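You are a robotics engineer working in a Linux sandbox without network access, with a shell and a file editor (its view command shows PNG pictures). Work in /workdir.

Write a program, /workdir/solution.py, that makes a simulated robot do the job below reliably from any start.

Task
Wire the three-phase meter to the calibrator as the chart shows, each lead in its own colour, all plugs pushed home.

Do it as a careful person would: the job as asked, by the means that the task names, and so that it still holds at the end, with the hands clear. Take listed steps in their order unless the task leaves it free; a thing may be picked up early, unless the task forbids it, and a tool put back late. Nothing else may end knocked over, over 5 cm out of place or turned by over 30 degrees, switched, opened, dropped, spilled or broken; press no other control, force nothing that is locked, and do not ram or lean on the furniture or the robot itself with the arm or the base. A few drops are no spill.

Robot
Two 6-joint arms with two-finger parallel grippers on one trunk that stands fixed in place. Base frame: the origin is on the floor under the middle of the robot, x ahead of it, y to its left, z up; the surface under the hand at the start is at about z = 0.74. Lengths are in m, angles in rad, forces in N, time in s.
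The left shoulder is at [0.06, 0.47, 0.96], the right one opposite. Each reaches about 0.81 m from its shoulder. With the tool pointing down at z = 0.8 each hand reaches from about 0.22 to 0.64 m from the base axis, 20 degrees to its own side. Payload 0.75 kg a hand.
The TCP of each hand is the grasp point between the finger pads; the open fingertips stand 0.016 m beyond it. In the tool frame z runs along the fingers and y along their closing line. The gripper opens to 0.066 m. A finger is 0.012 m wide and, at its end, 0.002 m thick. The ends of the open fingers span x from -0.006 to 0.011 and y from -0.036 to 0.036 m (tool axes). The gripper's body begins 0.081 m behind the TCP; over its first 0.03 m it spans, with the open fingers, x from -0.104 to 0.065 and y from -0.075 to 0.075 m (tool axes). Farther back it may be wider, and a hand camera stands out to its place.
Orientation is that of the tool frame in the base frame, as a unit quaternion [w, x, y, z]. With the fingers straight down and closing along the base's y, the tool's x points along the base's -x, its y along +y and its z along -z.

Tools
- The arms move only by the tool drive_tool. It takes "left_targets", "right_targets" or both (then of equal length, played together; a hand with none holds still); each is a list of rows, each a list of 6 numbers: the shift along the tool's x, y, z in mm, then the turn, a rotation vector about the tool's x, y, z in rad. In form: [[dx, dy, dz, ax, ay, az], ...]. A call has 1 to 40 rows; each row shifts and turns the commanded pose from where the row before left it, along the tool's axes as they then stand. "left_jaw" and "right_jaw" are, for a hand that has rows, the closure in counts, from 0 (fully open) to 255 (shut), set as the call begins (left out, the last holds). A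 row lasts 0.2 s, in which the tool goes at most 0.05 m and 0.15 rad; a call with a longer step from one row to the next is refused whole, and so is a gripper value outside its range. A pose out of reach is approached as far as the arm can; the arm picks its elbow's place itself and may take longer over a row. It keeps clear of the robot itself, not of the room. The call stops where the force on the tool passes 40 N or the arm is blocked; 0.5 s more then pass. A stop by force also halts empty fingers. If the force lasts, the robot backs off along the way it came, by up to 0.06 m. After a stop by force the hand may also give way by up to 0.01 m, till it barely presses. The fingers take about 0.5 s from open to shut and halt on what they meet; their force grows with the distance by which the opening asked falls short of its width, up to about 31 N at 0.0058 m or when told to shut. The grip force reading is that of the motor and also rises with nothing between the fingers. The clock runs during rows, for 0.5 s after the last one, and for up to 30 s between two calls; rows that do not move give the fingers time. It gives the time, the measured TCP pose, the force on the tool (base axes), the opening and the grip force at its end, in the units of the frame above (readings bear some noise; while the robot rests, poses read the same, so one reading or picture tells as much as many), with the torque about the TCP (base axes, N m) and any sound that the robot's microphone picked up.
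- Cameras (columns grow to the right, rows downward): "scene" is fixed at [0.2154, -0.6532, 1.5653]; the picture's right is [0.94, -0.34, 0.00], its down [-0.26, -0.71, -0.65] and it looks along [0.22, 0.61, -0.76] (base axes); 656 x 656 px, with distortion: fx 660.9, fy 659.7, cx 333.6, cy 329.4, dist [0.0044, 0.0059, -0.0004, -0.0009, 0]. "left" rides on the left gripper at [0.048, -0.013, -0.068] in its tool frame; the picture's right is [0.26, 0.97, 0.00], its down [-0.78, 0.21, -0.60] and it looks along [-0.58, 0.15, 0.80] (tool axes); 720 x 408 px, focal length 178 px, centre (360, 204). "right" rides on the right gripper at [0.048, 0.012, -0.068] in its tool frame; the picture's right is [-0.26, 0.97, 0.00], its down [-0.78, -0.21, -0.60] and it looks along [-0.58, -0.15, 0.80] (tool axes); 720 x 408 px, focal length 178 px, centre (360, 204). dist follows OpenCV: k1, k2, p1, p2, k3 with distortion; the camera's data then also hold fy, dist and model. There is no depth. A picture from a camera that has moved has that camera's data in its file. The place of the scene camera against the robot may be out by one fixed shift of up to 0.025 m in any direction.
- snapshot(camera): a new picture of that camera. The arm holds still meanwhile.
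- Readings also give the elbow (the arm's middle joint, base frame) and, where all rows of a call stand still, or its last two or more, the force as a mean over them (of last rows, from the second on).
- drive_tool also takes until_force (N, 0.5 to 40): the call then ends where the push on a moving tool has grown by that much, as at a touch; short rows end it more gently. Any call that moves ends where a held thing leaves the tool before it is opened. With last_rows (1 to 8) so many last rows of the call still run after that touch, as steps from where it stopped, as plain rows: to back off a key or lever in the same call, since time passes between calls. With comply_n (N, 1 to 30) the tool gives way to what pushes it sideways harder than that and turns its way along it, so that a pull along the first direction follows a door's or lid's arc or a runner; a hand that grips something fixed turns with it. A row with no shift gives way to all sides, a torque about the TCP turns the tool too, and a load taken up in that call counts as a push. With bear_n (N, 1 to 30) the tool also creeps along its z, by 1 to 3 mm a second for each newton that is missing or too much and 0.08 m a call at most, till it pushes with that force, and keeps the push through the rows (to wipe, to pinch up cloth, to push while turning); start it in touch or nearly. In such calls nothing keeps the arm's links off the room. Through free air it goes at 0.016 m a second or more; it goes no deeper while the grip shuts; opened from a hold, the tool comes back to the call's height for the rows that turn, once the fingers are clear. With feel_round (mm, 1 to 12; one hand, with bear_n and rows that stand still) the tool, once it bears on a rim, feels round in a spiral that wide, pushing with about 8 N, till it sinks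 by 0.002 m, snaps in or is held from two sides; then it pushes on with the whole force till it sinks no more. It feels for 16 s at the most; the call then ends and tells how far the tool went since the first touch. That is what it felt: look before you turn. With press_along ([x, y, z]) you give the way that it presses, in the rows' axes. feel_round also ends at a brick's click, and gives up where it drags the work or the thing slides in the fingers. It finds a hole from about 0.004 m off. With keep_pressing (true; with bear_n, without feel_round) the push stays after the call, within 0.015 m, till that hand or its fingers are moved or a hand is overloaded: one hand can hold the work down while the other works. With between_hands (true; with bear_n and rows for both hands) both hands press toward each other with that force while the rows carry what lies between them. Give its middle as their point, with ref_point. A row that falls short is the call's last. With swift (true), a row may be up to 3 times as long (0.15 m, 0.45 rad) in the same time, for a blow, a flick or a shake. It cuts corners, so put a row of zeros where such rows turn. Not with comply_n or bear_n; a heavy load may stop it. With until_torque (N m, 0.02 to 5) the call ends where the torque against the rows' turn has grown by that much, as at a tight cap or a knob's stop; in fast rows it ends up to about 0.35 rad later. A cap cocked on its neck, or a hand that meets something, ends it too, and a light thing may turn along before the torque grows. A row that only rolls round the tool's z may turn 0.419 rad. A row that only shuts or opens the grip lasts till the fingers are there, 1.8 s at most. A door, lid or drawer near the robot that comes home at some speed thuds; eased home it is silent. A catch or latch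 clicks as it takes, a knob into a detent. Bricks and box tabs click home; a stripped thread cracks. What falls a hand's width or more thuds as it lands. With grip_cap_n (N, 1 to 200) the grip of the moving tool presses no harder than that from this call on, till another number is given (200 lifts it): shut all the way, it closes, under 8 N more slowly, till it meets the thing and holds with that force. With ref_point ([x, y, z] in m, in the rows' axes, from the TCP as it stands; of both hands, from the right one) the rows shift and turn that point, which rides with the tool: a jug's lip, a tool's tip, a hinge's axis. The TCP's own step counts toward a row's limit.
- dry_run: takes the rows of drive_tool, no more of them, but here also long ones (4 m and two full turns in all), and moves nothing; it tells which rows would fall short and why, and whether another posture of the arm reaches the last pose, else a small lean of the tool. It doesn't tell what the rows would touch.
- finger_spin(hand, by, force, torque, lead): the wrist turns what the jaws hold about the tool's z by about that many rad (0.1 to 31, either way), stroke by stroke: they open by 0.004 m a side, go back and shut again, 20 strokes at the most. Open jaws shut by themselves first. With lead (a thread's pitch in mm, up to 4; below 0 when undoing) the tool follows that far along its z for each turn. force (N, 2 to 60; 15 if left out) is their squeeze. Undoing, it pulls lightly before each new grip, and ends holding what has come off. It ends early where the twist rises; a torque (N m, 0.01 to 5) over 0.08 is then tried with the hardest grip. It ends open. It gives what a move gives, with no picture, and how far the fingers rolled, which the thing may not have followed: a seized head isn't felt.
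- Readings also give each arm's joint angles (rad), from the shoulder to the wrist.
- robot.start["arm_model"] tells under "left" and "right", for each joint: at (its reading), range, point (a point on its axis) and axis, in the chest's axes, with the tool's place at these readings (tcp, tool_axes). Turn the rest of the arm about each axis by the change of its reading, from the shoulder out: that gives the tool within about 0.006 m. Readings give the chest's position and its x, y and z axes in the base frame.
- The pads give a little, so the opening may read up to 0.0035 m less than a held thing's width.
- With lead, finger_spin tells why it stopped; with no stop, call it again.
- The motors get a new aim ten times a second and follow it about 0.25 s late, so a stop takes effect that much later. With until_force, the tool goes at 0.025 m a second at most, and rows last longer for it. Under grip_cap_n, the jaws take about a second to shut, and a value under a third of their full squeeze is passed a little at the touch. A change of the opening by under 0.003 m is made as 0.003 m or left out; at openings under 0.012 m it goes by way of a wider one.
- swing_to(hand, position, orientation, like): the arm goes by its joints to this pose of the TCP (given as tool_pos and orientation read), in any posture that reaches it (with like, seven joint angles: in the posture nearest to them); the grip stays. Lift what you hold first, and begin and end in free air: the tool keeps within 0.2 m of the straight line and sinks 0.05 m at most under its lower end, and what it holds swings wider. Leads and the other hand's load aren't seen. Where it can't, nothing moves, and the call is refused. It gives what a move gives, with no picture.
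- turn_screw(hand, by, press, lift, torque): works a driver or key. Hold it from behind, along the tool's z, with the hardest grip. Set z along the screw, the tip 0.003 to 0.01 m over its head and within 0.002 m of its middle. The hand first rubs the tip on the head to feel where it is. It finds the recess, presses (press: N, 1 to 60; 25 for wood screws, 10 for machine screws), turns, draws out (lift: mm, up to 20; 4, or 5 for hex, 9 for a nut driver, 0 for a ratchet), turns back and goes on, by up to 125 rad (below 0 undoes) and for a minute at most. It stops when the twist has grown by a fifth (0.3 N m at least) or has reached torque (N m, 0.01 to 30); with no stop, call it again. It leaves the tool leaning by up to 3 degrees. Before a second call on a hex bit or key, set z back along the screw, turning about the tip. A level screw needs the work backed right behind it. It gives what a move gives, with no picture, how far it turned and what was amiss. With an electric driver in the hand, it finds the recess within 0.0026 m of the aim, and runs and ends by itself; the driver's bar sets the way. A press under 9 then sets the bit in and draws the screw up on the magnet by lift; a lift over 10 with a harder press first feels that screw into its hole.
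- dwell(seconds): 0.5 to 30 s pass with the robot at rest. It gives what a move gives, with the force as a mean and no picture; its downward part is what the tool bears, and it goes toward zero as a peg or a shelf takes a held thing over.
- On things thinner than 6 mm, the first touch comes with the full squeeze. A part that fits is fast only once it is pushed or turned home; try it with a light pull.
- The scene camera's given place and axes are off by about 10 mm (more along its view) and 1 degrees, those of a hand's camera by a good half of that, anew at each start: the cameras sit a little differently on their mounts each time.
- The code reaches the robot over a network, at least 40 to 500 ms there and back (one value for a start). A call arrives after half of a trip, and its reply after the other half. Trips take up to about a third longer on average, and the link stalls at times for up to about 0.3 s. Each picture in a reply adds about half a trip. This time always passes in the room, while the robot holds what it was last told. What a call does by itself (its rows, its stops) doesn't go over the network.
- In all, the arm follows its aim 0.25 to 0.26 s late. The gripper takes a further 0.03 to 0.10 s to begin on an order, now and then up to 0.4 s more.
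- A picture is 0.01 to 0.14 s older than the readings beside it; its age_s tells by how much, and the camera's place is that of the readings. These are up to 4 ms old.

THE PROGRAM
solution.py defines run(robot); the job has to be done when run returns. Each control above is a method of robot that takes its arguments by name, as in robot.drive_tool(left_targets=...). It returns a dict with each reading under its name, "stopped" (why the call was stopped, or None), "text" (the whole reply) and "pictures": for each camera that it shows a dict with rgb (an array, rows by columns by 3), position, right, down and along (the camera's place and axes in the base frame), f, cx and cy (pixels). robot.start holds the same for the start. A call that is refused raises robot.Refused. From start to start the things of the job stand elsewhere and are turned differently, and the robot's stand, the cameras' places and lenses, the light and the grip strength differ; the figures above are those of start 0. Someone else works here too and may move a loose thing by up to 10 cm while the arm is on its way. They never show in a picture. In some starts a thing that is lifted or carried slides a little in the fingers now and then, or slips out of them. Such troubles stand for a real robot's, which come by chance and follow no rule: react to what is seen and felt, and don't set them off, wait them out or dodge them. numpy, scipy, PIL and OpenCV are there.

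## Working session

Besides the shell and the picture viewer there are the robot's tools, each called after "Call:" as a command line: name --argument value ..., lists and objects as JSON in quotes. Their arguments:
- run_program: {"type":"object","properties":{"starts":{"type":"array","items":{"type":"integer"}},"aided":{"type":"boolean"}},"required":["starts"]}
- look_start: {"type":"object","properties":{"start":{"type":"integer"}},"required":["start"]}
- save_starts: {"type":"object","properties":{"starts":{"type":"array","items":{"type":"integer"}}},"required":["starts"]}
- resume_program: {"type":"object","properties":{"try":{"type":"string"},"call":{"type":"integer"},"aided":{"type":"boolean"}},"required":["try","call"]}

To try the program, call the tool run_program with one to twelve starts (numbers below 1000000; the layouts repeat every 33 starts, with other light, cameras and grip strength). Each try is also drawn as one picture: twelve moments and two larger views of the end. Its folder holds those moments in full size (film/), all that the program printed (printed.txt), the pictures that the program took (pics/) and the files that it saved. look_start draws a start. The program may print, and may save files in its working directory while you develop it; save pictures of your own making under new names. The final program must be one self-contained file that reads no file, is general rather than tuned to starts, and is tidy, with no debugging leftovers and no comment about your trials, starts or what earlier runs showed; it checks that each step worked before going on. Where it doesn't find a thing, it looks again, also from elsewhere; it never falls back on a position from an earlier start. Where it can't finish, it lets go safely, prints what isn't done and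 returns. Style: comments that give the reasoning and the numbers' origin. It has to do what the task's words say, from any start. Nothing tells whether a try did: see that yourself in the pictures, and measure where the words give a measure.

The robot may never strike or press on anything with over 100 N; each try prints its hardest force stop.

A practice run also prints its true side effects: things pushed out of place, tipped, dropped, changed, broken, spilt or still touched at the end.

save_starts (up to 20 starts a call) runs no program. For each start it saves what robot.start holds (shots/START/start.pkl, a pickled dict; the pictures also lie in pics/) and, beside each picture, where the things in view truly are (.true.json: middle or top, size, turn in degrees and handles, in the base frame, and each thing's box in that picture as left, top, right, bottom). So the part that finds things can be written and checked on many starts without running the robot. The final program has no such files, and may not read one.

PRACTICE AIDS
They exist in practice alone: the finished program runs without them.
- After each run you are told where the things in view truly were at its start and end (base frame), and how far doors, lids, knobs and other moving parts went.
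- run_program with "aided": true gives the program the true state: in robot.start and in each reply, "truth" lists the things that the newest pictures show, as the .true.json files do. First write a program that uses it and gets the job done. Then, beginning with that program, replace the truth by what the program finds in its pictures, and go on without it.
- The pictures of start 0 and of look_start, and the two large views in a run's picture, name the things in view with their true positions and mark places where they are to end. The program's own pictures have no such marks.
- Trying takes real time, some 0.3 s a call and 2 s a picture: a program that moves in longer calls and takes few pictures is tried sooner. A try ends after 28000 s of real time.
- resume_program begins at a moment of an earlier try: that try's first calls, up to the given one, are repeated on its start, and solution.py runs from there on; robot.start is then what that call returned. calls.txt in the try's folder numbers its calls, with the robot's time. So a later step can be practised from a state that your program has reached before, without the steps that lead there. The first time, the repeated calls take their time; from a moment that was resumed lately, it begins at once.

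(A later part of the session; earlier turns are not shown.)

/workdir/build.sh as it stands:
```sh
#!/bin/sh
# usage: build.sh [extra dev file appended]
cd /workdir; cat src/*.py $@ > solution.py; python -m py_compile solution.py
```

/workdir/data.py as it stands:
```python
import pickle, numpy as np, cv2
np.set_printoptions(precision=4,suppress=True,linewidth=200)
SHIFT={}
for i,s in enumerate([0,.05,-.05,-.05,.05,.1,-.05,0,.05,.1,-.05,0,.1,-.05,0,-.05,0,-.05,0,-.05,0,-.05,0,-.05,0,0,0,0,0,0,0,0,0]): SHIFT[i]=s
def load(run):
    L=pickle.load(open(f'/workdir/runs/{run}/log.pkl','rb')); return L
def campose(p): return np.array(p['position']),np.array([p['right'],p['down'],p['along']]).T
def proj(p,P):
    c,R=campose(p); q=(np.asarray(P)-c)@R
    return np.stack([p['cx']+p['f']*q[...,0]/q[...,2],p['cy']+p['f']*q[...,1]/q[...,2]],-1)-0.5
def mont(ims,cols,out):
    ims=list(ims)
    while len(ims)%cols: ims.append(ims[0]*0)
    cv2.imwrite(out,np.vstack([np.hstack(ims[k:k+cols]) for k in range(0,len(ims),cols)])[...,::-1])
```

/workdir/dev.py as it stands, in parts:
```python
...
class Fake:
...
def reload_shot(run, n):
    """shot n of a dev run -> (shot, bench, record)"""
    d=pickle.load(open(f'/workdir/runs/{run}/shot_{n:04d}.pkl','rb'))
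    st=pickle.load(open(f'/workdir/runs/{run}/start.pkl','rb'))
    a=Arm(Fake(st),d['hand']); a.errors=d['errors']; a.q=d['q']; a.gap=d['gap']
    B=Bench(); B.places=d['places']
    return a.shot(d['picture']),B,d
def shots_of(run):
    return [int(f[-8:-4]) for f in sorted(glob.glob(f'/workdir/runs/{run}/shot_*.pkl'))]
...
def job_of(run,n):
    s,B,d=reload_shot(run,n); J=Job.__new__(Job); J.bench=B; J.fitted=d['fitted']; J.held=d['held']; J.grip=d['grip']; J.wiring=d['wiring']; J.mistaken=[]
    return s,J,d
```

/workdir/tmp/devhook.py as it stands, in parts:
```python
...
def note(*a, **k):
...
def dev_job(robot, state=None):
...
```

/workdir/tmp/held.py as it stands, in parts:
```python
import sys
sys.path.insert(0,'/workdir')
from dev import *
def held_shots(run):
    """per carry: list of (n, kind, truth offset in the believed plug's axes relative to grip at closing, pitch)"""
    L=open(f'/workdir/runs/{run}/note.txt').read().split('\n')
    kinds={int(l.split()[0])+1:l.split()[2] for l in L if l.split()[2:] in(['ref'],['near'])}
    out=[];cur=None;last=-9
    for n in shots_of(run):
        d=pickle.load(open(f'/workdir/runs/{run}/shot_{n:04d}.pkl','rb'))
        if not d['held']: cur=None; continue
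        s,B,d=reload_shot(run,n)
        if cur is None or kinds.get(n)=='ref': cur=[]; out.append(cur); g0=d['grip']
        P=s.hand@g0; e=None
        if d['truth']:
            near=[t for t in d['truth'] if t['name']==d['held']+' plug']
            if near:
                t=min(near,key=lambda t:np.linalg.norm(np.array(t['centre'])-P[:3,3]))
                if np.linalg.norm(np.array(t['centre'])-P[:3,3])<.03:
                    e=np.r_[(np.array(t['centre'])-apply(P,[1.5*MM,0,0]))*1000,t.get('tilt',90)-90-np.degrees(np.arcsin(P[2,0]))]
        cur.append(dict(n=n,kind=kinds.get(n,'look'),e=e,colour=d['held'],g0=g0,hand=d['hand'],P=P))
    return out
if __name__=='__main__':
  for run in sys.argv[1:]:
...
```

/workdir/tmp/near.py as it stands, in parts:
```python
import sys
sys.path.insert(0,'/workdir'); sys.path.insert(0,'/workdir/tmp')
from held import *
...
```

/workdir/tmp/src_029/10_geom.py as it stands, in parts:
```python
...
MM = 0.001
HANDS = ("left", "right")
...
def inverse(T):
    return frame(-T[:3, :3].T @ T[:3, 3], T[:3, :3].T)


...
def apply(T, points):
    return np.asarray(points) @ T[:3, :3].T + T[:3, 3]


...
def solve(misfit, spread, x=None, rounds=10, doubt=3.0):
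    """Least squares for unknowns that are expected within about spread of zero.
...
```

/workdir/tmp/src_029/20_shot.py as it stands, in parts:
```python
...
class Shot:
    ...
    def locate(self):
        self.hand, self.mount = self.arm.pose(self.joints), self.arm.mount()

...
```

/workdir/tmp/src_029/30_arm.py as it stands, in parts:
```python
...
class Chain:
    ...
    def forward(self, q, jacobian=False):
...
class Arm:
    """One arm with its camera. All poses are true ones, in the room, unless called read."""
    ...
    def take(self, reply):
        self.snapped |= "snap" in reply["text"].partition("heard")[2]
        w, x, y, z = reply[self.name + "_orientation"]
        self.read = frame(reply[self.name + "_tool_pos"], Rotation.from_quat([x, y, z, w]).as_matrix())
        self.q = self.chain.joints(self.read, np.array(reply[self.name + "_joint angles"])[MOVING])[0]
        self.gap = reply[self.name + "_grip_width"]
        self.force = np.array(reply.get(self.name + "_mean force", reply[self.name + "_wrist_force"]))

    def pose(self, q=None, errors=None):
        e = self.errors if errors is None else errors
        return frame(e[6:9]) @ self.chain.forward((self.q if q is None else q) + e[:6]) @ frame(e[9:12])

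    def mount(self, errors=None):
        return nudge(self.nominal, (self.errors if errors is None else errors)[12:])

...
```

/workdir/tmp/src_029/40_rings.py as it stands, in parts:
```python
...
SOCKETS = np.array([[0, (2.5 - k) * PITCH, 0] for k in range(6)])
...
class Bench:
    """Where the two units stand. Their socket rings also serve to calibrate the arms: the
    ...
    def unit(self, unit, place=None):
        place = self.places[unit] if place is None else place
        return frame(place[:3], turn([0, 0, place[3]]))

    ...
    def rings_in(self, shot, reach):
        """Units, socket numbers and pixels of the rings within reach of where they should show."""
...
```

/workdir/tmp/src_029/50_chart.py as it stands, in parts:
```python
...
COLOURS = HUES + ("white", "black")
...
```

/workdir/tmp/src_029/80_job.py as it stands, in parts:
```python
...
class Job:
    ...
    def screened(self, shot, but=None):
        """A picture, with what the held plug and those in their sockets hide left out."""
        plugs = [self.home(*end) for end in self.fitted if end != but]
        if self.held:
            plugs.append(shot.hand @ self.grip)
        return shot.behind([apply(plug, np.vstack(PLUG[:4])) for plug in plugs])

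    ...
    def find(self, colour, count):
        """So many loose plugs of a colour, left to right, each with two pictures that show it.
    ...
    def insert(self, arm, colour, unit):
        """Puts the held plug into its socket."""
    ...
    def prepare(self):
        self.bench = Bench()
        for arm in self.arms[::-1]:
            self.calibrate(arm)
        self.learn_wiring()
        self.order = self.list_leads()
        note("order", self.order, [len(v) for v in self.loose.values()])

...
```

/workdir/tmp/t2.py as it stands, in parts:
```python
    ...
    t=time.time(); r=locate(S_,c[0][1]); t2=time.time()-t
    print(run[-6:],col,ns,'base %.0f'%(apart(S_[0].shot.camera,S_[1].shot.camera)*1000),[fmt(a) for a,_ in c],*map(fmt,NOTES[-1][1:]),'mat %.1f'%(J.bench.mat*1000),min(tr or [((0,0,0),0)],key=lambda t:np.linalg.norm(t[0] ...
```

```bash
cd /workdir && cat > tmp/ref.py <<'E'
import sys
sys.path.insert(0,'/workdir'); sys.path.insert(0,'/workdir/tmp')
from held import *
for run in sys.argv[1:]:
    print(run)
    ns=shots_of(run)
    for c in held_shots(run):
        x=c[0]
        if x['e'] is None: continue
        s,B,d=reload_shot(run,x['n'])
        pn=ns[ns.index(x['n'])-1]; dp=pickle.load(open(f'/workdir/runs/{run}/shot_{pn:04d}.pkl','rb'))
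        tc=apply(x['P'],[1.5*MM,0,0])+x['e'][:3]*MM
        f=lambda d:min([t for t in d['truth'] if t['name']==x['colour']+' plug'],key=lambda t:np.linalg.norm(np.array(t['centre'])-tc))
        t,t0=f(d),f(dp)
        L=[l for l in open(f'/workdir/runs/{run}/note.txt') if l.startswith('%d '%pn) and ' close ' in l][0].split()
        print(' ',x['n'],x['colour'][:3],x['hand'][0],'true before z%.0f p%s after z%.0f p%s'%(t0['centre'][2]*1000,t0['tilt']-90,t['centre'][2]*1000,t['tilt']-90),'| seen over mat %.1f'%(float(L[6])-B.mat*1000-6.5),'bel over mat %.1f pitch %.1f'%((x['P'][2,3]-B.mat)*1000-6.5,np.degrees(np.arcsin(x['P'][2,0]))),'roll %.0f'%np.degrees(np.arcsin(s.hand[2,1])),'mat %.1f'%(B.mat*1000))
E
python tmp/ref.py 030_start15 030_start10 030_start467 030_start331
```

```text
030_start15
  83 yel r true before z754 p0 after z755 p0 | seen over mat 1.5 bel over mat 2.5 pitch -2.0 roll 12 mat 747.4
  127 yel r true before z754 p0 after z754 p0 | seen over mat 1.9 bel over mat 1.3 pitch -0.4 roll 0 mat 747.4
  173 gre l true before z754 p0 after z755 p0 | seen over mat -0.2 bel over mat 1.4 pitch 0.7 roll -12 mat 747.4
  203 gre l true before z754 p0 after z756 p1 | seen over mat -1.1 bel over mat 0.5 pitch 3.9 roll -12 mat 747.4
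  237 gre r true before z754 p0 after z754 p0 | seen over mat 2.3 bel over mat 2.1 pitch -2.8 roll -0 mat 747.4
  274 red l true before z754 p0 after z754 p0 | seen over mat -0.6 bel over mat -0.5 pitch 2.6 roll -0 mat 747.4
  301 red l true before z754 p0 after z754 p0 | seen over mat -0.2 bel over mat -0.3 pitch 1.1 roll -0 mat 747.4
  335 red r true before z755 p0 after z755 p-2 | seen over mat 2.8 bel over mat 2.5 pitch -0.6 roll -0 mat 747.4
  380 blu l true before z754 p0 after z756 p0 | seen over mat -0.0 bel over mat 1.4 pitch 0.9 roll 12 mat 747.4
  407 blu l true before z754 p0 after z755 p0 | seen over mat -0.7 bel over mat -0.4 pitch 4.4 roll 0 mat 747.4
  443 blu r true before z756 p-9 after z757 p-7 | seen over mat 1.0 bel over mat 1.2 pitch -5.8 roll 6 mat 747.4
  542 bla r true before z754 p0 after z755 p0 | seen over mat 1.7 bel over mat 1.9 pitch -3.5 roll -6 mat 747.4
  617 bla r true before z754 p0 after z754 p0 | seen over mat 1.0 bel over mat 0.7 pitch -0.2 roll 0 mat 747.4
  650 bla r true before z756 p-5 after z755 p0 | seen over mat 3.6 bel over mat 3.4 pitch -6.6 roll 0 mat 747.4
  719 bla r true before z758 p-16 after z758 p-10 | seen over mat 5.0 bel over mat 4.8 pitch -12.9 roll -0 mat 747.4
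030_start10
  84 yel r true before z754 p0 after z755 p0 | seen over mat 0.4 bel over mat 0.5 pitch -0.4 roll 6 mat 744.3
  120 yel r true before z754 p0 after z754 p0 | seen over mat 0.2 bel over mat -0.2 pitch 0.1 roll -0 mat 744.3
  155 gre l true before z754 p0 after z756 p0 | seen over mat 1.5 bel over mat 2.7 pitch -2.8 roll -12 mat 744.3
  186 gre l true before z754 p0 after z756 p0 | seen over mat -0.4 bel over mat 0.7 pitch 3.5 roll -12 mat 744.3
  220 gre r true before z755 p-1 after z755 p0 | seen over mat 0.8 bel over mat 0.7 pitch -1.7 roll 0 mat 744.3
  256 red l true before z754 p0 after z755 p0 | seen over mat 0.1 bel over mat -0.1 pitch -0.0 roll 0 mat 744.3
  283 red l true before z754 p0 after z755 p0 | seen over mat 0.1 bel over mat 0.2 pitch 1.5 roll 0 mat 744.3
  317 red r true before z754 p0 after z756 p0 | seen over mat 0.2 bel over mat 0.3 pitch 3.3 roll 6 mat 744.3
  352 blu l true before z754 p0 after z756 p0 | seen over mat -0.3 bel over mat 1.0 pitch 1.4 roll 12 mat 744.3
  379 blu l true before z754 p0 after z754 p0 | seen over mat 0.5 bel over mat 0.4 pitch 1.8 roll -0 mat 744.3
  414 blu r true before z756 p-8 after z757 p-7 | seen over mat 1.7 bel over mat 1.7 pitch -7.3 roll 6 mat 744.3
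  513 bla r true before z754 p0 after z755 p0 | seen over mat 0.4 bel over mat 0.8 pitch -0.0 roll -6 mat 744.3
  545 bla r true before z754 p0 after z755 p0 | seen over mat 1.2 bel over mat 0.6 pitch -0.6 roll -0 mat 744.3
030_start467
  79 yel r true before z754 p0 after z756 p1 | seen over mat -0.2 bel over mat 1.1 pitch -0.4 roll 12 mat 749.5
  106 yel r true before z754 p0 after z754 p0 | seen over mat 0.4 bel over mat 0.9 pitch 0.0 roll -0 mat 749.5
  140 yel l true before z754 p0 after z756 p0 | seen over mat -0.0 bel over mat 1.2 pitch -1.2 roll -12 mat 749.5
  175 gre l true before z754 p0 after z756 p1 | seen over mat -0.1 bel over mat 1.4 pitch -0.2 roll -12 mat 749.5
  202 gre l true before z754 p0 after z755 p0 | seen over mat -0.6 bel over mat 1.1 pitch 0.3 roll -18 mat 749.5
  235 gre r true before z755 p-2 after z757 p-1 | seen over mat -0.1 bel over mat 1.3 pitch -2.2 roll 12 mat 749.5
  269 red l true before z754 p0 after z755 p1 | seen over mat 0.2 bel over mat 0.1 pitch -0.8 roll 0 mat 749.5
  303 red l true before z754 p0 after z755 p0 | seen over mat 0.2 bel over mat 1.0 pitch -0.4 roll -7 mat 749.5
  338 blu l true before z754 p0 after z756 p1 | seen over mat 0.1 bel over mat 0.5 pitch -1.0 roll 6 mat 749.5
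  369 blu l true before z754 p0 after z755 p0 | seen over mat 0.2 bel over mat 0.5 pitch -0.9 roll -6 mat 749.5
  404 blu r true before z755 p-4 after z757 p-1 | seen over mat 0.2 bel over mat 1.8 pitch -4.2 roll 12 mat 749.5
  502 bla r true before z754 p0 after z755 p0 | seen over mat -0.1 bel over mat 1.1 pitch -0.2 roll -12 mat 749.5
  536 bla r true before z754 p0 after z754 p0 | seen over mat -0.3 bel over mat -0.2 pitch -0.1 roll -0 mat 749.5
  561 bla l true before z756 p-6 after z755 p-4 | seen over mat 1.0 bel over mat 1.1 pitch -5.2 roll -0 mat 749.5
030_start331
  78 yel r true before z754 p0 after z756 p1 | seen over mat -0.2 bel over mat 0.8 pitch 0.1 roll 12 mat 748.8
  105 yel r true before z754 p0 after z755 p0 | seen over mat 0.3 bel over mat 1.5 pitch 0.3 roll 12 mat 748.8
  138 yel l true before z754 p0 after z756 p0 | seen over mat -1.1 bel over mat 0.4 pitch 2.2 roll -12 mat 748.8
  173 gre l true before z754 p0 after z756 p0 | seen over mat -0.5 bel over mat 0.3 pitch -0.7 roll -6 mat 748.8
  200 gre l true before z754 p0 after z758 p1 | seen over mat -0.5 bel over mat 1.0 pitch -0.5 roll -12 mat 748.8
  235 gre r true before z755 p-2 after z755 p-1 | seen over mat -0.3 bel over mat -0.3 pitch -2.7 roll 0 mat 748.7
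  272 red l true before z754 p0 after z755 p0 | seen over mat -0.6 bel over mat -0.3 pitch -1.4 roll -0 mat 748.7
  302 red l true before z754 p0 after z755 p0 | seen over mat -0.5 bel over mat 0.8 pitch -0.1 roll -6 mat 748.7
  336 red r true before z757 p-9 after z757 p-8 | seen over mat 2.0 bel over mat 2.2 pitch -8.7 roll 6 mat 748.7
  372 blu l true before z754 p0 after z755 p0 | seen over mat -1.1 bel over mat 0.4 pitch -1.3 roll 12 mat 748.7
  399 blu l true before z754 p0 after z754 p0 | seen over mat -0.4 bel over mat -0.2 pitch -0.7 roll -0 mat 748.7
  433 blu r true before z757 p-10 after z757 p-9 | seen over mat 1.7 bel over mat 2.2 pitch -10.5 roll 6 mat 748.7
  533 bla r true before z754 p0 after z756 p1 | seen over mat 1.6 bel over mat 3.2 pitch -0.2 roll -18 mat 748.7
  568 bla r true before z754 p0 after z755 p1 | seen over mat 0.7 bel over mat 0.5 pitch -1.1 roll 0 mat 748.7
  593 bla l true before z755 p-3 after z755 p-2 | seen over mat 1.7 bel over mat 2.0 pitch -3.1 roll -0 mat 748.7
```

```bash
cd /workdir && cat > tmp/ringdata.py <<'E'
import sys,os
sys.path.insert(0,'/workdir')
from dev import *
for run in sys.argv[1:]:
    L=open(f'/workdir/runs/{run}/note.txt').read().split('\n')
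    ncal=[int(l.split()[0]) for l in L if ' calibrated ' in l][-1]
    pushes=[int(l.split()[0]) for l in L if "heard: snap" in l]
    ns=shots_of(run); d0=pickle.load(open(f'/workdir/runs/{run}/shot_{[n for n in ns if n>ncal][0]:04d}.pkl','rb'))
    errs={}
    for n in ns:
        if n>ncal:
            d=pickle.load(open(f'/workdir/runs/{run}/shot_{n:04d}.pkl','rb')); errs.setdefault(d['hand'],d['errors'])
            if len(errs)==2: break
    out=[]
    for n in ns:
        if n>pushes[5]: break
        s,J,d=job_of(run,n)
        if n<=ncal: J.bench.places=d0['places']; s.arm.errors=errs[d['hand']]; s.locate()
        r=J.bench.rings_in(J.screened(s),4*MM)
        if r: out.append(dict(n=n,hand=d['hand'],q=s.joints,rings=r,phase=sum(p<n for p in pushes),cal=n<=ncal,f=s.f,middle=s.middle,places=J.bench.places))
    pickle.dump((out,errs,d0['places']),open(f'/workdir/tmp/rings_{run}.pkl','wb'))
    print(run,len(out),sum(len(o['rings'][0]) for o in out),s.f,s.middle,[k for k in d['picture'] if k!='rgb'])
E
export OMP_NUM_THREADS=1; (python tmp/ringdata.py 030_start15 030_start10 029_start15 029_start73 &  python tmp/ringdata.py 030_start331 030_start467 029_start108 029_start34; wait)
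```

```text
030_start15 68 268 178.1 [359.5 203.5] ['position', 'right', 'down', 'along', 'f', 'cx', 'cy', 'age_s']
030_start10 67 227 178.1 [359.5 203.5] ['position', 'right', 'down', 'along', 'f', 'cx', 'cy', 'age_s']
029_start15 54 240 178.1 [359.5 203.5] ['position', 'right', 'down', 'along', 'f', 'cx', 'cy', 'age_s']
029_start73 70 308 178.1 [359.5 203.5] ['position', 'right', 'down', 'along', 'f', 'cx', 'cy', 'age_s']
030_start331 79 359 178.1 [359.5 203.5] ['position', 'right', 'down', 'along', 'f', 'cx', 'cy', 'age_s']
030_start467 73 320 178.1 [359.5 203.5] ['position', 'right', 'down', 'along', 'f', 'cx', 'cy', 'age_s']
029_start108 60 267 178.1 [359.5 203.5] ['position', 'right', 'down', 'along', 'f', 'cx', 'cy', 'age_s']
029_start34 61 292 178.1 [359.5 203.5] ['position', 'right', 'down', 'along', 'f', 'cx', 'cy', 'age_s']
```

```bash
cd /workdir && cat > tmp/ext.py <<'E'
import sys,os
sys.path.insert(0,'/workdir')
from dev import *
np.set_printoptions(precision=1,suppress=True,linewidth=200)
def load_run(run):
    out,errs,places=pickle.load(open(f'/workdir/tmp/rings_{run}.pkl','rb'))
    st=pickle.load(open(f'/workdir/runs/{run}/start.pkl','rb'))
    arms={h:Arm(Fake(st),h) for h in HANDS}
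    for o in out:
        a=arms[o['hand']]; T,J=a.chain.forward(o['q'],True)
        c=-0.10*T[:3,2]; Jc=J[:3]+np.cross(J[3:].T,c).T
        o['tau']=-9.81*Jc[2]
    return out,errs,places,arms
TERMS={'lens':[0.01,2,2,0.01],'sag':[0.003]*2+[0.02]*4,'sign':[0.005]*6,'scale':[0.01]*6,'links':[0.002]*6}
def fitm(run,terms,only_cal=False):
    out,errs,places,arms=load_run(run)
    sp=np.concatenate([Arm.SPREAD*np.r_[[1]*9,[3]*3,[.15]*3,[1]*3]]+[TERMS[t] for t in terms]); n=len(sp)
    nph=max(o['phase'] for o in out)+1
    def res(x,per=False):
        R=[]
        P=x[2*n:2*n+8].reshape(2,4); W=np.cumsum(np.r_[np.zeros(6),x[2*n+8:]].reshape(nph,2,3),0)
        pts=np.array([[apply(Bench.unit(None,u,places[u]+P[u]+np.r_[W[p,u,:2],0,W[p,u,2]]),SOCKETS) for u in (0,1)] for p in range(nph)])
        for o in out:
            k=HANDS.index(o['hand']); a=arms[o['hand']]; v=x[k*n:(k+1)*n]; e=errs[o['hand']]+v[:18]; i=18; q=o['q'].copy(); f=o['f']; m=o['middle']; k1=0
            for t in terms:
                w=v[i:i+len(TERMS[t])]; i+=len(w)
                if t=='lens': f=f*(1+w[0]); m=m+w[1:3]; k1=w[3]
                if t=='sag': q=q+w*o['tau']
                if t=='sign': q=q+w*np.tanh(o['tau']/0.05)
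                if t=='scale': q=q+w*(o['q']-a.q_rest)
            C=a.pose(q,e)@a.mount(e); u,num,uv=o['rings']; p=apply(inverse(C),pts[o['phase'],u,num]); xy=p[:,:2]/p[:,2:]
            R.append((m+f*xy*(1+k1*(xy**2).sum(1,keepdims=True))-uv).ravel())
        return R if per else np.concatenate([r for r,o in zip(R,out) if o['cal'] or not only_cal])/0.2
    spread=np.r_[sp,sp,[.01,.01,.01,.03]*2,[.5*MM,.3*MM,.004]*2*(nph-1)]
    x=solve(res,spread,rounds=5); R=res(x,True); R0=res(0*x,True)
    s=f'{run} {"+".join(terms) or "base":14s}'
    for k,h in enumerate(HANDS):
        for cal in (True,False):
            r=np.abs(np.concatenate([r for r,o in zip(R,out) if o['hand']==h and o['cal']==cal])); s+=' %s%s %.2f/%.2f'%(h[0],'c' if cal else 'w',np.median(r),np.percentile(r,90))
    for k in (0,1):
        if terms: s+=' '+str(x[k*n+18:(k+1)*n]*1000)
    print(s,flush=True)
    return x,R,out
if __name__=='__main__':
    for run in sys.argv[1:]:
        for t in ([],['lens'],['sag'],['sign'],['scale']): fitm(run,t)
E
export OMP_NUM_THREADS=1; (python tmp/ext.py 030_start15 030_start467 > tmp/o1 &  python tmp/ext.py 030_start331 030_start10 > tmp/o2; wait); cat tmp/o1 tmp/o2
```

```text
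030_start15 base           lc 0.16/0.51 lw 0.11/0.39 rc 0.18/0.55 rw 0.17/0.55
030_start15 lens           lc 0.19/0.43 lw 0.10/0.35 rc 0.16/0.47 rw 0.17/0.51 [  1.2 643.6 477.    1.9] [  -2.3  556.6 -396.4   -0.7]
030_start15 sag            lc 0.12/0.57 lw 0.11/0.29 rc 0.13/0.37 rw 0.16/0.57 [ 0.   0.5  0.1 -4.  -4.8  0.3] [ 0.   0.2  1.   4.4 -1.9  0.8]
030_start15 sign           lc 0.16/0.41 lw 0.11/0.34 rc 0.14/0.46 rw 0.17/0.55 [ 0.   1.8 -1.3 -4.5 -1.2  0.4] [ 0.   0.4 -0.5  2.1  0.   0.2]
030_start15 scale          lc 0.10/0.26 lw 0.11/0.31 rc 0.14/0.45 rw 0.15/0.56 [-6.2 -0.4  0.7 -0.7 -1.7  3.2] [ 1.8  2.2  0.1 -3.2 -0.4  0.4]
030_start467 base           lc 0.07/0.19 lw 0.11/0.27 rc 0.07/0.20 rw 0.10/0.31
030_start467 lens           lc 0.07/0.17 lw 0.10/0.26 rc 0.07/0.23 rw 0.10/0.27 [  -0.1 -173.4 -176.     0.3] [  1.3 113.9  52.3   0.4]
030_start467 sag            lc 0.06/0.18 lw 0.10/0.28 rc 0.07/0.20 rw 0.09/0.31 [ 0.   0.   0.1  0.2 -0.7 -0.2] [ 0.  -0.3  0.8  1.5  2.7  0.1]
030_start467 sign           lc 0.07/0.18 lw 0.11/0.27 rc 0.07/0.20 rw 0.10/0.32 [ 0.  -0.1 -0.  -0.4 -0.2 -0.2] [ 0.  -0.1  0.  -0.6  0.1  0.1]
030_start467 scale          lc 0.06/0.17 lw 0.10/0.26 rc 0.07/0.20 rw 0.09/0.32 [ 0.4  0.9  0.3 -0.8  0.4 -0.8] [ 0.7 -0.5 -0.4  0.6 -0.5  1. ]
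030_start331 base           lc 0.07/0.18 lw 0.13/0.40 rc 0.19/0.84 rw 0.13/0.43
030_start331 lens           lc 0.07/0.17 lw 0.13/0.39 rc 0.18/0.79 rw 0.15/0.43 [  -0.   314.1 -136.6    0.1] [ -6.6 357.3 324.8  -0.9]
030_start331 sag            lc 0.07/0.17 lw 0.13/0.40 rc 0.16/0.49 rw 0.15/0.38 [0.  0.1 0.  0.6 1.8 0.2] [ 0.  -0.5  1.5  2.9 -7.8 -0.2]
030_start331 sign           lc 0.06/0.18 lw 0.12/0.40 rc 0.19/0.74 rw 0.14/0.37 [ 0.   0.1 -0.  -0.5  0.1  0.3] [ 0.   1.2 -0.8  0.4 -1.2 -0.1]
030_start331 scale          lc 0.08/0.17 lw 0.13/0.38 rc 0.22/0.50 rw 0.14/0.36 [ 0.7  1.2  0.6 -0.1 -0.4 -0. ] [-0.3  3.8  3.9 -3.9  5.3 -0.3]
030_start10 base           lc 0.14/0.72 lw 0.15/0.45 rc 0.09/0.22 rw 0.08/0.22
030_start10 lens           lc 0.16/0.52 lw 0.13/0.42 rc 0.09/0.21 rw 0.08/0.23 [  -5.4  109.6 -185.7   -1.2] [ -0.8 231.2 -48.3  -0. ]
030_start10 sag            lc 0.15/0.55 lw 0.15/0.41 rc 0.08/0.20 rw 0.08/0.21 [ 0.  -3.   5.2  5.  -6.  -0. ] [ 0.  -0.2  0.4  0.1 -1.2  0. ]
030_start10 sign           lc 0.16/0.74 lw 0.16/0.59 rc 0.08/0.20 rw 0.09/0.22 [ 0.  -0.2  0.7 -1.  -0.9  0. ] [ 0.   0.1  0.   0.2 -0.2  0. ]
030_start10 scale          lc 0.11/0.58 lw 0.17/0.40 rc 0.07/0.17 rw 0.08/0.20 [-4.   1.9  3.9 -3.2  6.7 -5.1] [-1.9 -1.5 -0.2  0.4  1.2 -0.6]
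```

```bash
cd /workdir && cat > tmp/ext2.py <<'E'
from ext import *
np.set_printoptions(precision=2,suppress=True,linewidth=200)
run,h=sys.argv[1:3]
x,R,out=fitm(run,[])
for r,o in zip(R,out):
    if o['hand']!=h: continue
    d=pickle.load(open(f'/workdir/runs/{run}/shot_{o["n"]:04d}.pkl','rb'))
    r=r.reshape(-1,2)
    if len(r)>2: print(o['n'],o['phase'],len(r),'mean',r.mean(0),'sd',r.std(0),'age %.2f'%d['picture']['age_s'],'dq',((d['q']-o['q'])*1000).round(1),'tau',o['tau'][3:])
E
cd tmp; python ext2.py 030_start331 right; python ext2.py 030_start15 right
```

```text
030_start331 base           lc 0.07/0.18 lw 0.13/0.40 rc 0.19/0.84 rw 0.13/0.43
3 0 4 mean [0.08 0.4 ] sd [0.04 0.01] age 0.11 dq [ 0.3 -0.9 -0.7  0.4  2.5  0.5] tau [-0.   -0.01  0.  ]
7 0 12 mean [-0.34 -0.01] sd [0.23 0.07] age 0.08 dq [ 0.9 -1.4  2.9 -0.2 -0.5  1.6] tau [ 0.59 -0.18 -0.  ]
9 0 8 mean [-0.1  -0.36] sd [0.1  0.06] age 0.08 dq [ 0.3 -0.9  1.4 -6.2  0.2  7. ] tau [ 0.22  0.33 -0.  ]
11 0 8 mean [-0.24 -0.07] sd [0.2  0.17] age 0.11 dq [ 1.  -1.5  2.4 -0.1  0.3  2.8] tau [ 0.52 -0.01 -0.  ]
13 0 7 mean [ 1.5  -0.73] sd [0.36 0.17] age 0.09 dq [  0.   -1.    2.1 -10.8  -5.5  11.6] tau [0.06 0.56 0.  ]
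15 0 4 mean [-0.15  0.05] sd [0.05 0.06] age 0.09 dq [ 0.2 -1.5 -0.1  2.3  0.7 -1.7] tau [ 0.46 -0.12 -0.  ]
17 0 4 mean [ 0.07 -0.01] sd [0.07 0.08] age 0.09 dq [ 0.6 -0.5  1.1 -0.3 -0.2  3.4] tau [ 0.1   0.11 -0.  ]
19 0 8 mean [ 1.2  -0.11] sd [0.79 0.2 ] age 0.10 dq [ 0.7  0.4 -1.9 -2.8  2.3  5.7] tau [ 0.04  0.53 -0.  ]
21 0 6 mean [ 0.06 -0.07] sd [0.18 0.06] age 0.09 dq [ 0.9 -0.7  1.2 -2.2 -0.4  3. ] tau [ 0.32  0.19 -0.  ]
23 0 3 mean [ 0.76 -0.51] sd [0.06 0.03] age 0.11 dq [-1.2 -1.3  1.2  6.5 -0.4 -5.4] tau [ 0.08  0.38 -0.  ]
67 0 7 mean [0.11 0.17] sd [0.03 0.08] age 0.09 dq [ 0.5  0.8 -1.4 -1.6  1.1  2.4] tau [ 0.06  0.05 -0.  ]
69 0 4 mean [-0.15  0.19] sd [0.07 0.08] age 0.11 dq [-0.3 -2.   4.   1.7 -3.9  2.2] tau [ 0.05  0.06 -0.  ]
81 0 4 mean [-0.01  0.48] sd [0.08 0.03] age 0.11 dq [-0.7 -0.1 -1.5  4.8  1.4 -3.3] tau [ 0.12  0.28 -0.  ]
92 0 6 mean [-0.24  0.08] sd [0.02 0.06] age 0.10 dq [ 0.5 -3.7  7.2 -0.7 -4.7  2.8] tau [ 0.06  0.05 -0.  ]
94 0 7 mean [-0.02  0.11] sd [0.05 0.1 ] age 0.09 dq [-0.1 -2.1  3.1  0.9 -2.8  1.2] tau [ 0.05  0.06 -0.  ]
96 0 7 mean [0.17 0.15] sd [0.21 0.14] age 0.10 dq [ 0.3 -2.3  3.6 -2.1 -2.3  3.6] tau [ 0.22  0.23 -0.  ]
108 0 3 mean [0.88 0.24] sd [0.26 0.05] age 0.09 dq [ 0.3 -1.7  1.5  0.1 -0.7  1.3] tau [ 0.17  0.17 -0.  ]
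114 0 3 mean [-0.15  0.28] sd [0.19 0.08] age 0.09 dq [ 0.   0.1  0.6 -0.8 -0.1  2.6] tau [ 0.15  0.2  -0.  ]
122 1 6 mean [ 0.25 -0.1 ] sd [0.16 0.12] age 0.09 dq [ 0.6  0.5 -1.9  2.4  2.3  0.8] tau [ 0.23  0.22 -0.  ]
124 1 7 mean [-0.39 -0.1 ] sd [0.06 0.08] age 0.09 dq [ 0.  -0.9  2.5  0.9 -1.3  1.7] tau [ 0.06  0.05 -0.  ]
126 1 6 mean [0.05 0.12] sd [0.08 0.12] age 0.09 dq [ 0.1 -0.4  0.5 -0.6  0.1  2. ] tau [ 0.05  0.05 -0.  ]
226 3 5 mean [0.46 0.17] sd [0.57 0.12] age 0.10 dq [ 0.3 -1.5  1.8 -1.2 -1.6  2.3] tau [ 0.18  0.25 -0.  ]
229 3 4 mean [-0.07  0.02] sd [0.06 0.05] age 0.09 dq [ 1.2 -0.6 -0.  -0.9  2.8  2.5] tau [ 0.37 -0.02 -0.  ]
238 3 3 mean [-0.43  0.02] sd [0.2  0.03] age 0.09 dq [-0.  -1.9  3.  -0.1 -1.8  1.8] tau [ 0.25  0.08 -0.  ]
244 3 3 mean [0.17 0.01] sd [0.06 0.07] age 0.09 dq [ 0.5 -2.3  2.8  0.8 -1.2  2. ] tau [ 0.25  0.11 -0.  ]
253 4 5 mean [-0.04 -0.15] sd [0.1  0.08] age 0.08 dq [ 0.1 -0.3 -0.8  0.6  4.8  1.3] tau [ 0.19  0.24 -0.  ]
261 4 5 mean [0.03 0.02] sd [0.04 0.03] age 0.11 dq [-0.1 -1.6  2.4 -0.  -1.2  1.1] tau [ 0.28  0.2  -0.  ]
327 5 5 mean [0.24 0.12] sd [0.02 0.08] age 0.08 dq [ 0.6 -1.2  1.2 -0.6 -0.   2.6] tau [ 0.27  0.2  -0.  ]
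339 5 3 mean [-0.21 -0.87] sd [0.05 0.06] age 0.11 dq [ 1.  -1.8  4.2 -2.  -0.2  2.1] tau [ 0.34  0.1  -0.  ]
345 5 3 mean [-0.2  -0.44] sd [0.13 0.1 ] age 0.11 dq [-1.1 -1.9  3.   2.1 -2.8 -1.6] tau [ 0.32  0.16 -0.  ]
030_start15 base           lc 0.16/0.51 lw 0.11/0.39 rc 0.18/0.55 rw 0.17/0.55
3 0 3 mean [-0.52  0.21] sd [0.03 0.03] age 0.12 dq [ 0.6 -1.9  1.7 -1.3  0.5  1.2] tau [-0.   -0.01 -0.  ]
7 0 10 mean [-0.25  0.08] sd [0.12 0.1 ] age 0.09 dq [ 0.9 -3.   4.8 -0.2 -1.3  1.5] tau [ 0.58 -0.17 -0.  ]
9 0 11 mean [-0.07 -0.04] sd [0.08 0.09] age 0.11 dq [ 0.6 -1.7  2.3  0.9 -1.  -3. ] tau [ 0.2   0.32 -0.  ]
11 0 7 mean [ 0.88 -0.31] sd [0.08 0.12] age 0.12 dq [ 1.4 -6.2 11.2 -0.5 -7.1  1.8] tau [ 0.46 -0.05 -0.  ]
13 0 6 mean [0.33 0.11] sd [0.07 0.04] age 0.09 dq [ 0.1 -1.5  3.2  0.4 -1.5 -2.1] tau [0.04 0.51 0.  ]
15 0 7 mean [-0.27 -0.45] sd [0.06 0.05] age 0.11 dq [ 2.  -3.1  5.8 -3.  -2.1  3.8] tau [ 0.44 -0.15 -0.  ]
17 0 3 mean [-0.61  0.17] sd [0.04 0.12] age 0.11 dq [ 0.2 -2.8  4.7 -0.7 -1.   0.1] tau [ 0.02  0.02 -0.  ]
19 0 8 mean [0.44 0.26] sd [0.16 0.09] age 0.10 dq [ 0.5 -0.9  0.6 -2.6  0.7  1.8] tau [-0.04  0.5  -0.  ]
21 0 6 mean [ 0.3 -0.3] sd [0.24 0.23] age 0.09 dq [ 0.9 -0.4  1.4 -3.8 -1.5  3. ] tau [-0.    0.45 -0.  ]
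23 0 6 mean [ 0.02 -0.02] sd [0.12 0.03] age 0.11 dq [ 0.6 -2.5  4.1 -1.9 -1.6  1.2] tau [ 0.28  0.15 -0.  ]
25 0 5 mean [0.02 0.11] sd [0.01 0.08] age 0.09 dq [ 0.6 -1.   0.7 -0.6 -0.  -1.5] tau [ 0.07  0.34 -0.  ]
73 0 3 mean [-0.08 -0.19] sd [0.05 0.05] age 0.10 dq [ 0.8 -1.6  3.1 -0.9 -0.4  1. ] tau [0.22 0.39 0.  ]
76 0 3 mean [-0.22 -0.55] sd [0.06 0.13] age 0.12 dq [ 0.7 -1.7  3.1 -1.9 -1.8  0.8] tau [-0.16  0.17  0.  ]
96 0 3 mean [0.32 0.13] sd [0.07 0.12] age 0.09 dq [ 0.1 -2.3  3.9 -1.2 -1.8  0.6] tau [0.08 0.49 0.  ]
118 1 6 mean [0.01 0.07] sd [0.19 0.16] age 0.09 dq [ 1.1 -2.3  2.5 -0.7 -0.2  1.5] tau [ 0.15  0.21 -0.  ]
130 1 3 mean [-0.52  0.24] sd [0.11 0.03] age 0.10 dq [-0.3 -2.8  4.4  0.2 -3.7 -0.9] tau [ 0.16  0.16 -0.  ]
136 1 3 mean [-0.56 -0.22] sd [0.12 0.07] age 0.10 dq [ 0.7 -1.7  3.4 -2.8 -1.4  3.7] tau [ 0.14  0.21 -0.  ]
140 1 4 mean [ 0.36 -0.04] sd [0.09 0.06] age 0.10 dq [ 1.4 -1.5  2.2 -3.7 -0.9  4.4] tau [ 0.16  0.18 -0.  ]
146 1 3 mean [ 0.18 -0.31] sd [0.16 0.09] age 0.09 dq [ 0.1 -2.3  3.9 -0.2 -2.4 -1. ] tau [ 0.14  0.2  -0.  ]
155 2 6 mean [0.09 0.51] sd [0.15 0.15] age 0.09 dq [ 0.2 -0.9  0.7 -0.6  0.3  0. ] tau [ 0.16  0.21 -0.  ]
188 2 6 mean [-0.02 -0.06] sd [0.06 0.09] age 0.11 dq [ 0.1 -1.6  1.8  0.6 -1.1  0.1] tau [-0.02 -0.05  0.  ]
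190 2 5 mean [0.18 0.38] sd [0.04 0.06] age 0.10 dq [ 0.  -0.8 -0.2 -0.6  1.4 -0.7] tau [-0.02 -0.04  0.  ]
224 3 5 mean [-0.19  0.33] sd [0.06 0.1 ] age 0.11 dq [ 0.4 -1.9  2.5 -1.8 -1.1  0.8] tau [-0.03 -0.04  0.  ]
226 3 5 mean [-0.1   0.25] sd [0.07 0.03] age 0.10 dq [ 1.3 -1.3  0.6 -2.4  1.2  1.5] tau [-0.03 -0.03  0.  ]
228 3 5 mean [-0.14 -0.15] sd [0.25 0.1 ] age 0.09 dq [ 0.2 -1.1  1.9 -1.3 -2.   0.2] tau [ 0.1   0.25 -0.  ]
231 3 3 mean [-0.2  -0.04] sd [0.05 0.05] age 0.11 dq [ 1.2 -1.1  1.6 -1.2  0.7  1.1] tau [ 0.27  0.01 -0.  ]
240 3 3 mean [-1.23 -0.57] sd [0.08 0.07] age 0.10 dq [ 1.1 -1.5  1.8 -0.2  2.3  1.3] tau [ 0.19  0.07 -0.  ]
246 3 3 mean [ 0.4  -0.12] sd [0.13 0.03] age 0.09 dq [ 2.  -2.1  3.3 -4.8 -0.7  5.8] tau [ 0.19  0.11 -0.  ]
256 4 5 mean [0.08 0.06] sd [0.13 0.03] age 0.09 dq [ 0.9 -1.4  1.1 -2.2  1.1  2.3] tau [ 0.11  0.25 -0.  ]
326 5 5 mean [-0.1  -0.09] sd [0.05 0.06] age 0.12 dq [ 0.3 -1.9  2.6  1.6 -1.8 -1.3] tau [ 0.19  0.18 -0.  ]
344 5 3 mean [ 1.03 -0.23] sd [0.57 0.2 ] age 0.10 dq [ 1.7 -3.7  6.1 -4.1 -4.2  5.4] tau [ 0.18  0.18 -0.  ]
354 5 3 mean [-0.45  0.14] sd [0.06 0.07] age 0.10 dq [ 1.2 -2.1  2.6 -1.7  0.1  2.2] tau [ 0.19  0.17 -0.  ]
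```

```bash
cd /workdir && cat > tmp/run3.py <<'E'


_look = Arm.look


def look(self):
    qs = [self.q]
    for _ in range(6):
        self.take(self.robot.dwell(seconds=0.5))
        qs.append(self.q)
    shot = _look(self)
    qs.append(shot.joints)
    p = np.array([self.pose(q)[:3, 3] for q in qs])
    note("creep", np.abs(np.diff(qs, axis=0)).max(1) * 1000, np.linalg.norm(np.diff(p, axis=0), axis=1) * 1000)
    return shot


Arm.look = look


def run(robot):
    job = dev_job(robot)
    job.prepare()
    for c in COLOURS:
        job.find(c, 2)
    note("mat", job.bench.mat)
E
./build.sh tmp/devhook.py tmp/run3.py
```

```text
(no output)
```

Call:
run_program --starts '[15,10,331]' --aided true

```text
start 15: the program ran to its end; ended at 448 s after 353 calls; force stops 0; side effects: none; picture: runs/031_start15/film.png
truly, at the start (base frame, m): red lead middle [0.434, 0.191, 0.751]; red plug middle [0.559, 0.205, 0.754], turned -90.0 degrees; red plug middle [0.559, 0.177, 0.754], turned -90.0 degrees; yellow lead middle [0.434, -0.375, 0.751]; yellow plug middle [0.559, -0.361, 0.754], turned -90.0 degrees; yellow plug middle [0.559, -0.389, 0.754], turned -90.0 degrees; blue lead middle [0.434, 0.247, 0.751]; blue plug middle [0.559, 0.261, 0.754], turned -90.0 degrees; blue plug middle [0.559, 0.233, 0.754], turned -90.0 degrees; black lead middle [0.434, -0.487, 0.751]; black plug middle [0.559, -0.473, 0.754], turned -90.0 degrees; black plug middle [0.559, -0.501, 0.754], turned -90.0 degrees; green lead middle [0.434, 0.135, 0.751]; green plug middle [0.559, 0.149, 0.754], turned -90.0 degrees; green plug middle [0.559, 0.121, 0.754], turned -90.0 degrees; white lead middle [0.434, -0.431, 0.751]
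truly, at the end (base frame, m): red lead middle [0.434, 0.191, 0.751]; red plug middle [0.559, 0.205, 0.754], turned -90.0 degrees; red plug middle [0.559, 0.177, 0.754], turned -90.0 degrees; yellow lead middle [0.434, -0.375, 0.751]; yellow plug middle [0.559, -0.361, 0.754], turned -90.0 degrees; yellow plug middle [0.559, -0.389, 0.754], turned -90.0 degrees; blue lead middle [0.434, 0.247, 0.751]; blue plug middle [0.559, 0.261, 0.754], turned -90.0 degrees; blue plug middle [0.559, 0.233, 0.754], turned -90.0 degrees; black lead middle [0.434, -0.487, 0.751]; black plug middle [0.559, -0.473, 0.754], turned -90.0 degrees; black plug middle [0.559, -0.501, 0.754], turned -90.0 degrees; green lead middle [0.434, 0.135, 0.751]; green plug middle [0.559, 0.149, 0.754], turned -90.0 degrees; green plug middle [0.559, 0.121, 0.754], turned -90.0 degrees; white lead middle [0.434, -0.431, 0.751]

start 10: the program ran to its end; ended at 585 s after 361 calls; force stops 0; side effects: none; picture: runs/031_start10/film.png
truly, at the start (base frame, m): red lead middle [0.434, 0.191, 0.751]; red plug middle [0.559, 0.205, 0.754], turned -90.0 degrees; red plug middle [0.559, 0.177, 0.754], turned -90.0 degrees; yellow lead middle [0.434, -0.375, 0.751]; yellow plug middle [0.559, -0.361, 0.754], turned -90.0 degrees; yellow plug middle [0.559, -0.389, 0.754], turned -90.0 degrees; blue lead middle [0.434, 0.247, 0.751]; blue plug middle [0.559, 0.261, 0.754], turned -90.0 degrees; blue plug middle [0.559, 0.233, 0.754], turned -90.0 degrees; black lead middle [0.434, -0.487, 0.751]; black plug middle [0.559, -0.473, 0.754], turned -90.0 degrees; black plug middle [0.559, -0.501, 0.754], turned -90.0 degrees; green lead middle [0.434, 0.135, 0.751]; green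 plug middle [0.559, 0.149, 0.754], turned -90.0 degrees; green plug middle [0.559, 0.121, 0.754], turned -90.0 degrees; white lead middle [0.434, -0.431, 0.751]
truly, at the end (base frame, m): red lead middle [0.434, 0.191, 0.751]; red plug middle [0.559, 0.205, 0.754], turned -90.0 degrees; red plug middle [0.559, 0.177, 0.754], turned -90.0 degrees; yellow lead middle [0.434, -0.375, 0.751]; yellow plug middle [0.559, -0.361, 0.754], turned -90.0 degrees; yellow plug middle [0.559, -0.389, 0.754], turned -90.0 degrees; blue lead middle [0.434, 0.247, 0.751]; blue plug middle [0.559, 0.261, 0.754], turned -90.0 degrees; blue plug middle [0.559, 0.233, 0.754], turned -90.0 degrees; black lead middle [0.434, -0.487, 0.751]; black plug middle [0.559, -0.473, 0.754], turned -90.0 degrees; black plug middle [0.559, -0.501, 0.754], turned -90.0 degrees; green lead middle [0.434, 0.135, 0.751]; green plug middle [0.559, 0.149, 0.754], turned -90.0 degrees; green plug middle [0.559, 0.121, 0.754], turned -90.0 degrees; white lead middle [0.434, -0.431, 0.751]

start 331: the program ran to its end; ended at 447 s after 335 calls; force stops 0; side effects: none; picture: runs/031_start331/film.png
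truly, at the start (base frame, m): red lead middle [0.434, 0.291, 0.751]; red plug middle [0.559, 0.305, 0.754], turned -90.0 degrees; red plug middle [0.559, 0.277, 0.754], turned -90.0 degrees; yellow lead middle [0.434, -0.275, 0.751]; yellow plug middle [0.559, -0.261, 0.754], turned -90.0 degrees; yellow plug middle [0.559, -0.289, 0.754], turned -90.0 degrees; blue lead middle [0.434, 0.347, 0.751]; blue plug middle [0.559, 0.361, 0.754], turned -90.0 degrees; blue plug middle [0.559, 0.333, 0.754], turned -90.0 degrees; black lead middle [0.434, -0.387, 0.751]; black plug middle [0.559, -0.373, 0.754], turned -90.0 degrees; black plug middle [0.559, -0.401, 0.754], turned -90.0 degrees; green lead middle [0.434, 0.235, 0.751]; green plug middle [0.559, 0.249, 0.754], turned -90.0 degrees; green plug middle [0.559, 0.221, 0.754], turned -90.0 degrees; white lead middle [0.434, -0.331, 0.751]
truly, at the end (base frame, m): red lead middle [0.434, 0.291, 0.751]; red plug middle [0.559, 0.305, 0.754], turned -90.0 degrees; red plug middle [0.559, 0.277, 0.754], turned -90.0 degrees; yellow lead middle [0.434, -0.275, 0.751]; yellow plug middle [0.559, -0.261, 0.754], turned -90.0 degrees; yellow plug middle [0.559, -0.289, 0.754], turned -90.0 degrees; blue lead middle [0.434, 0.347, 0.751]; blue plug middle [0.559, 0.361, 0.754], turned -90.0 degrees; blue plug middle [0.559, 0.333, 0.754], turned -90.0 degrees; black lead middle [0.434, -0.387, 0.751]; black plug middle [0.559, -0.373, 0.754], turned -90.0 degrees; black plug middle [0.559, -0.401, 0.754], turned -90.0 degrees; green lead middle [0.434, 0.235, 0.751]; green plug middle [0.559, 0.249, 0.754], turned -90.0 degrees; green plug middle [0.559, 0.221, 0.754], turned -90.0 degrees; white lead middle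 [0.434, -0.331, 0.751]
```

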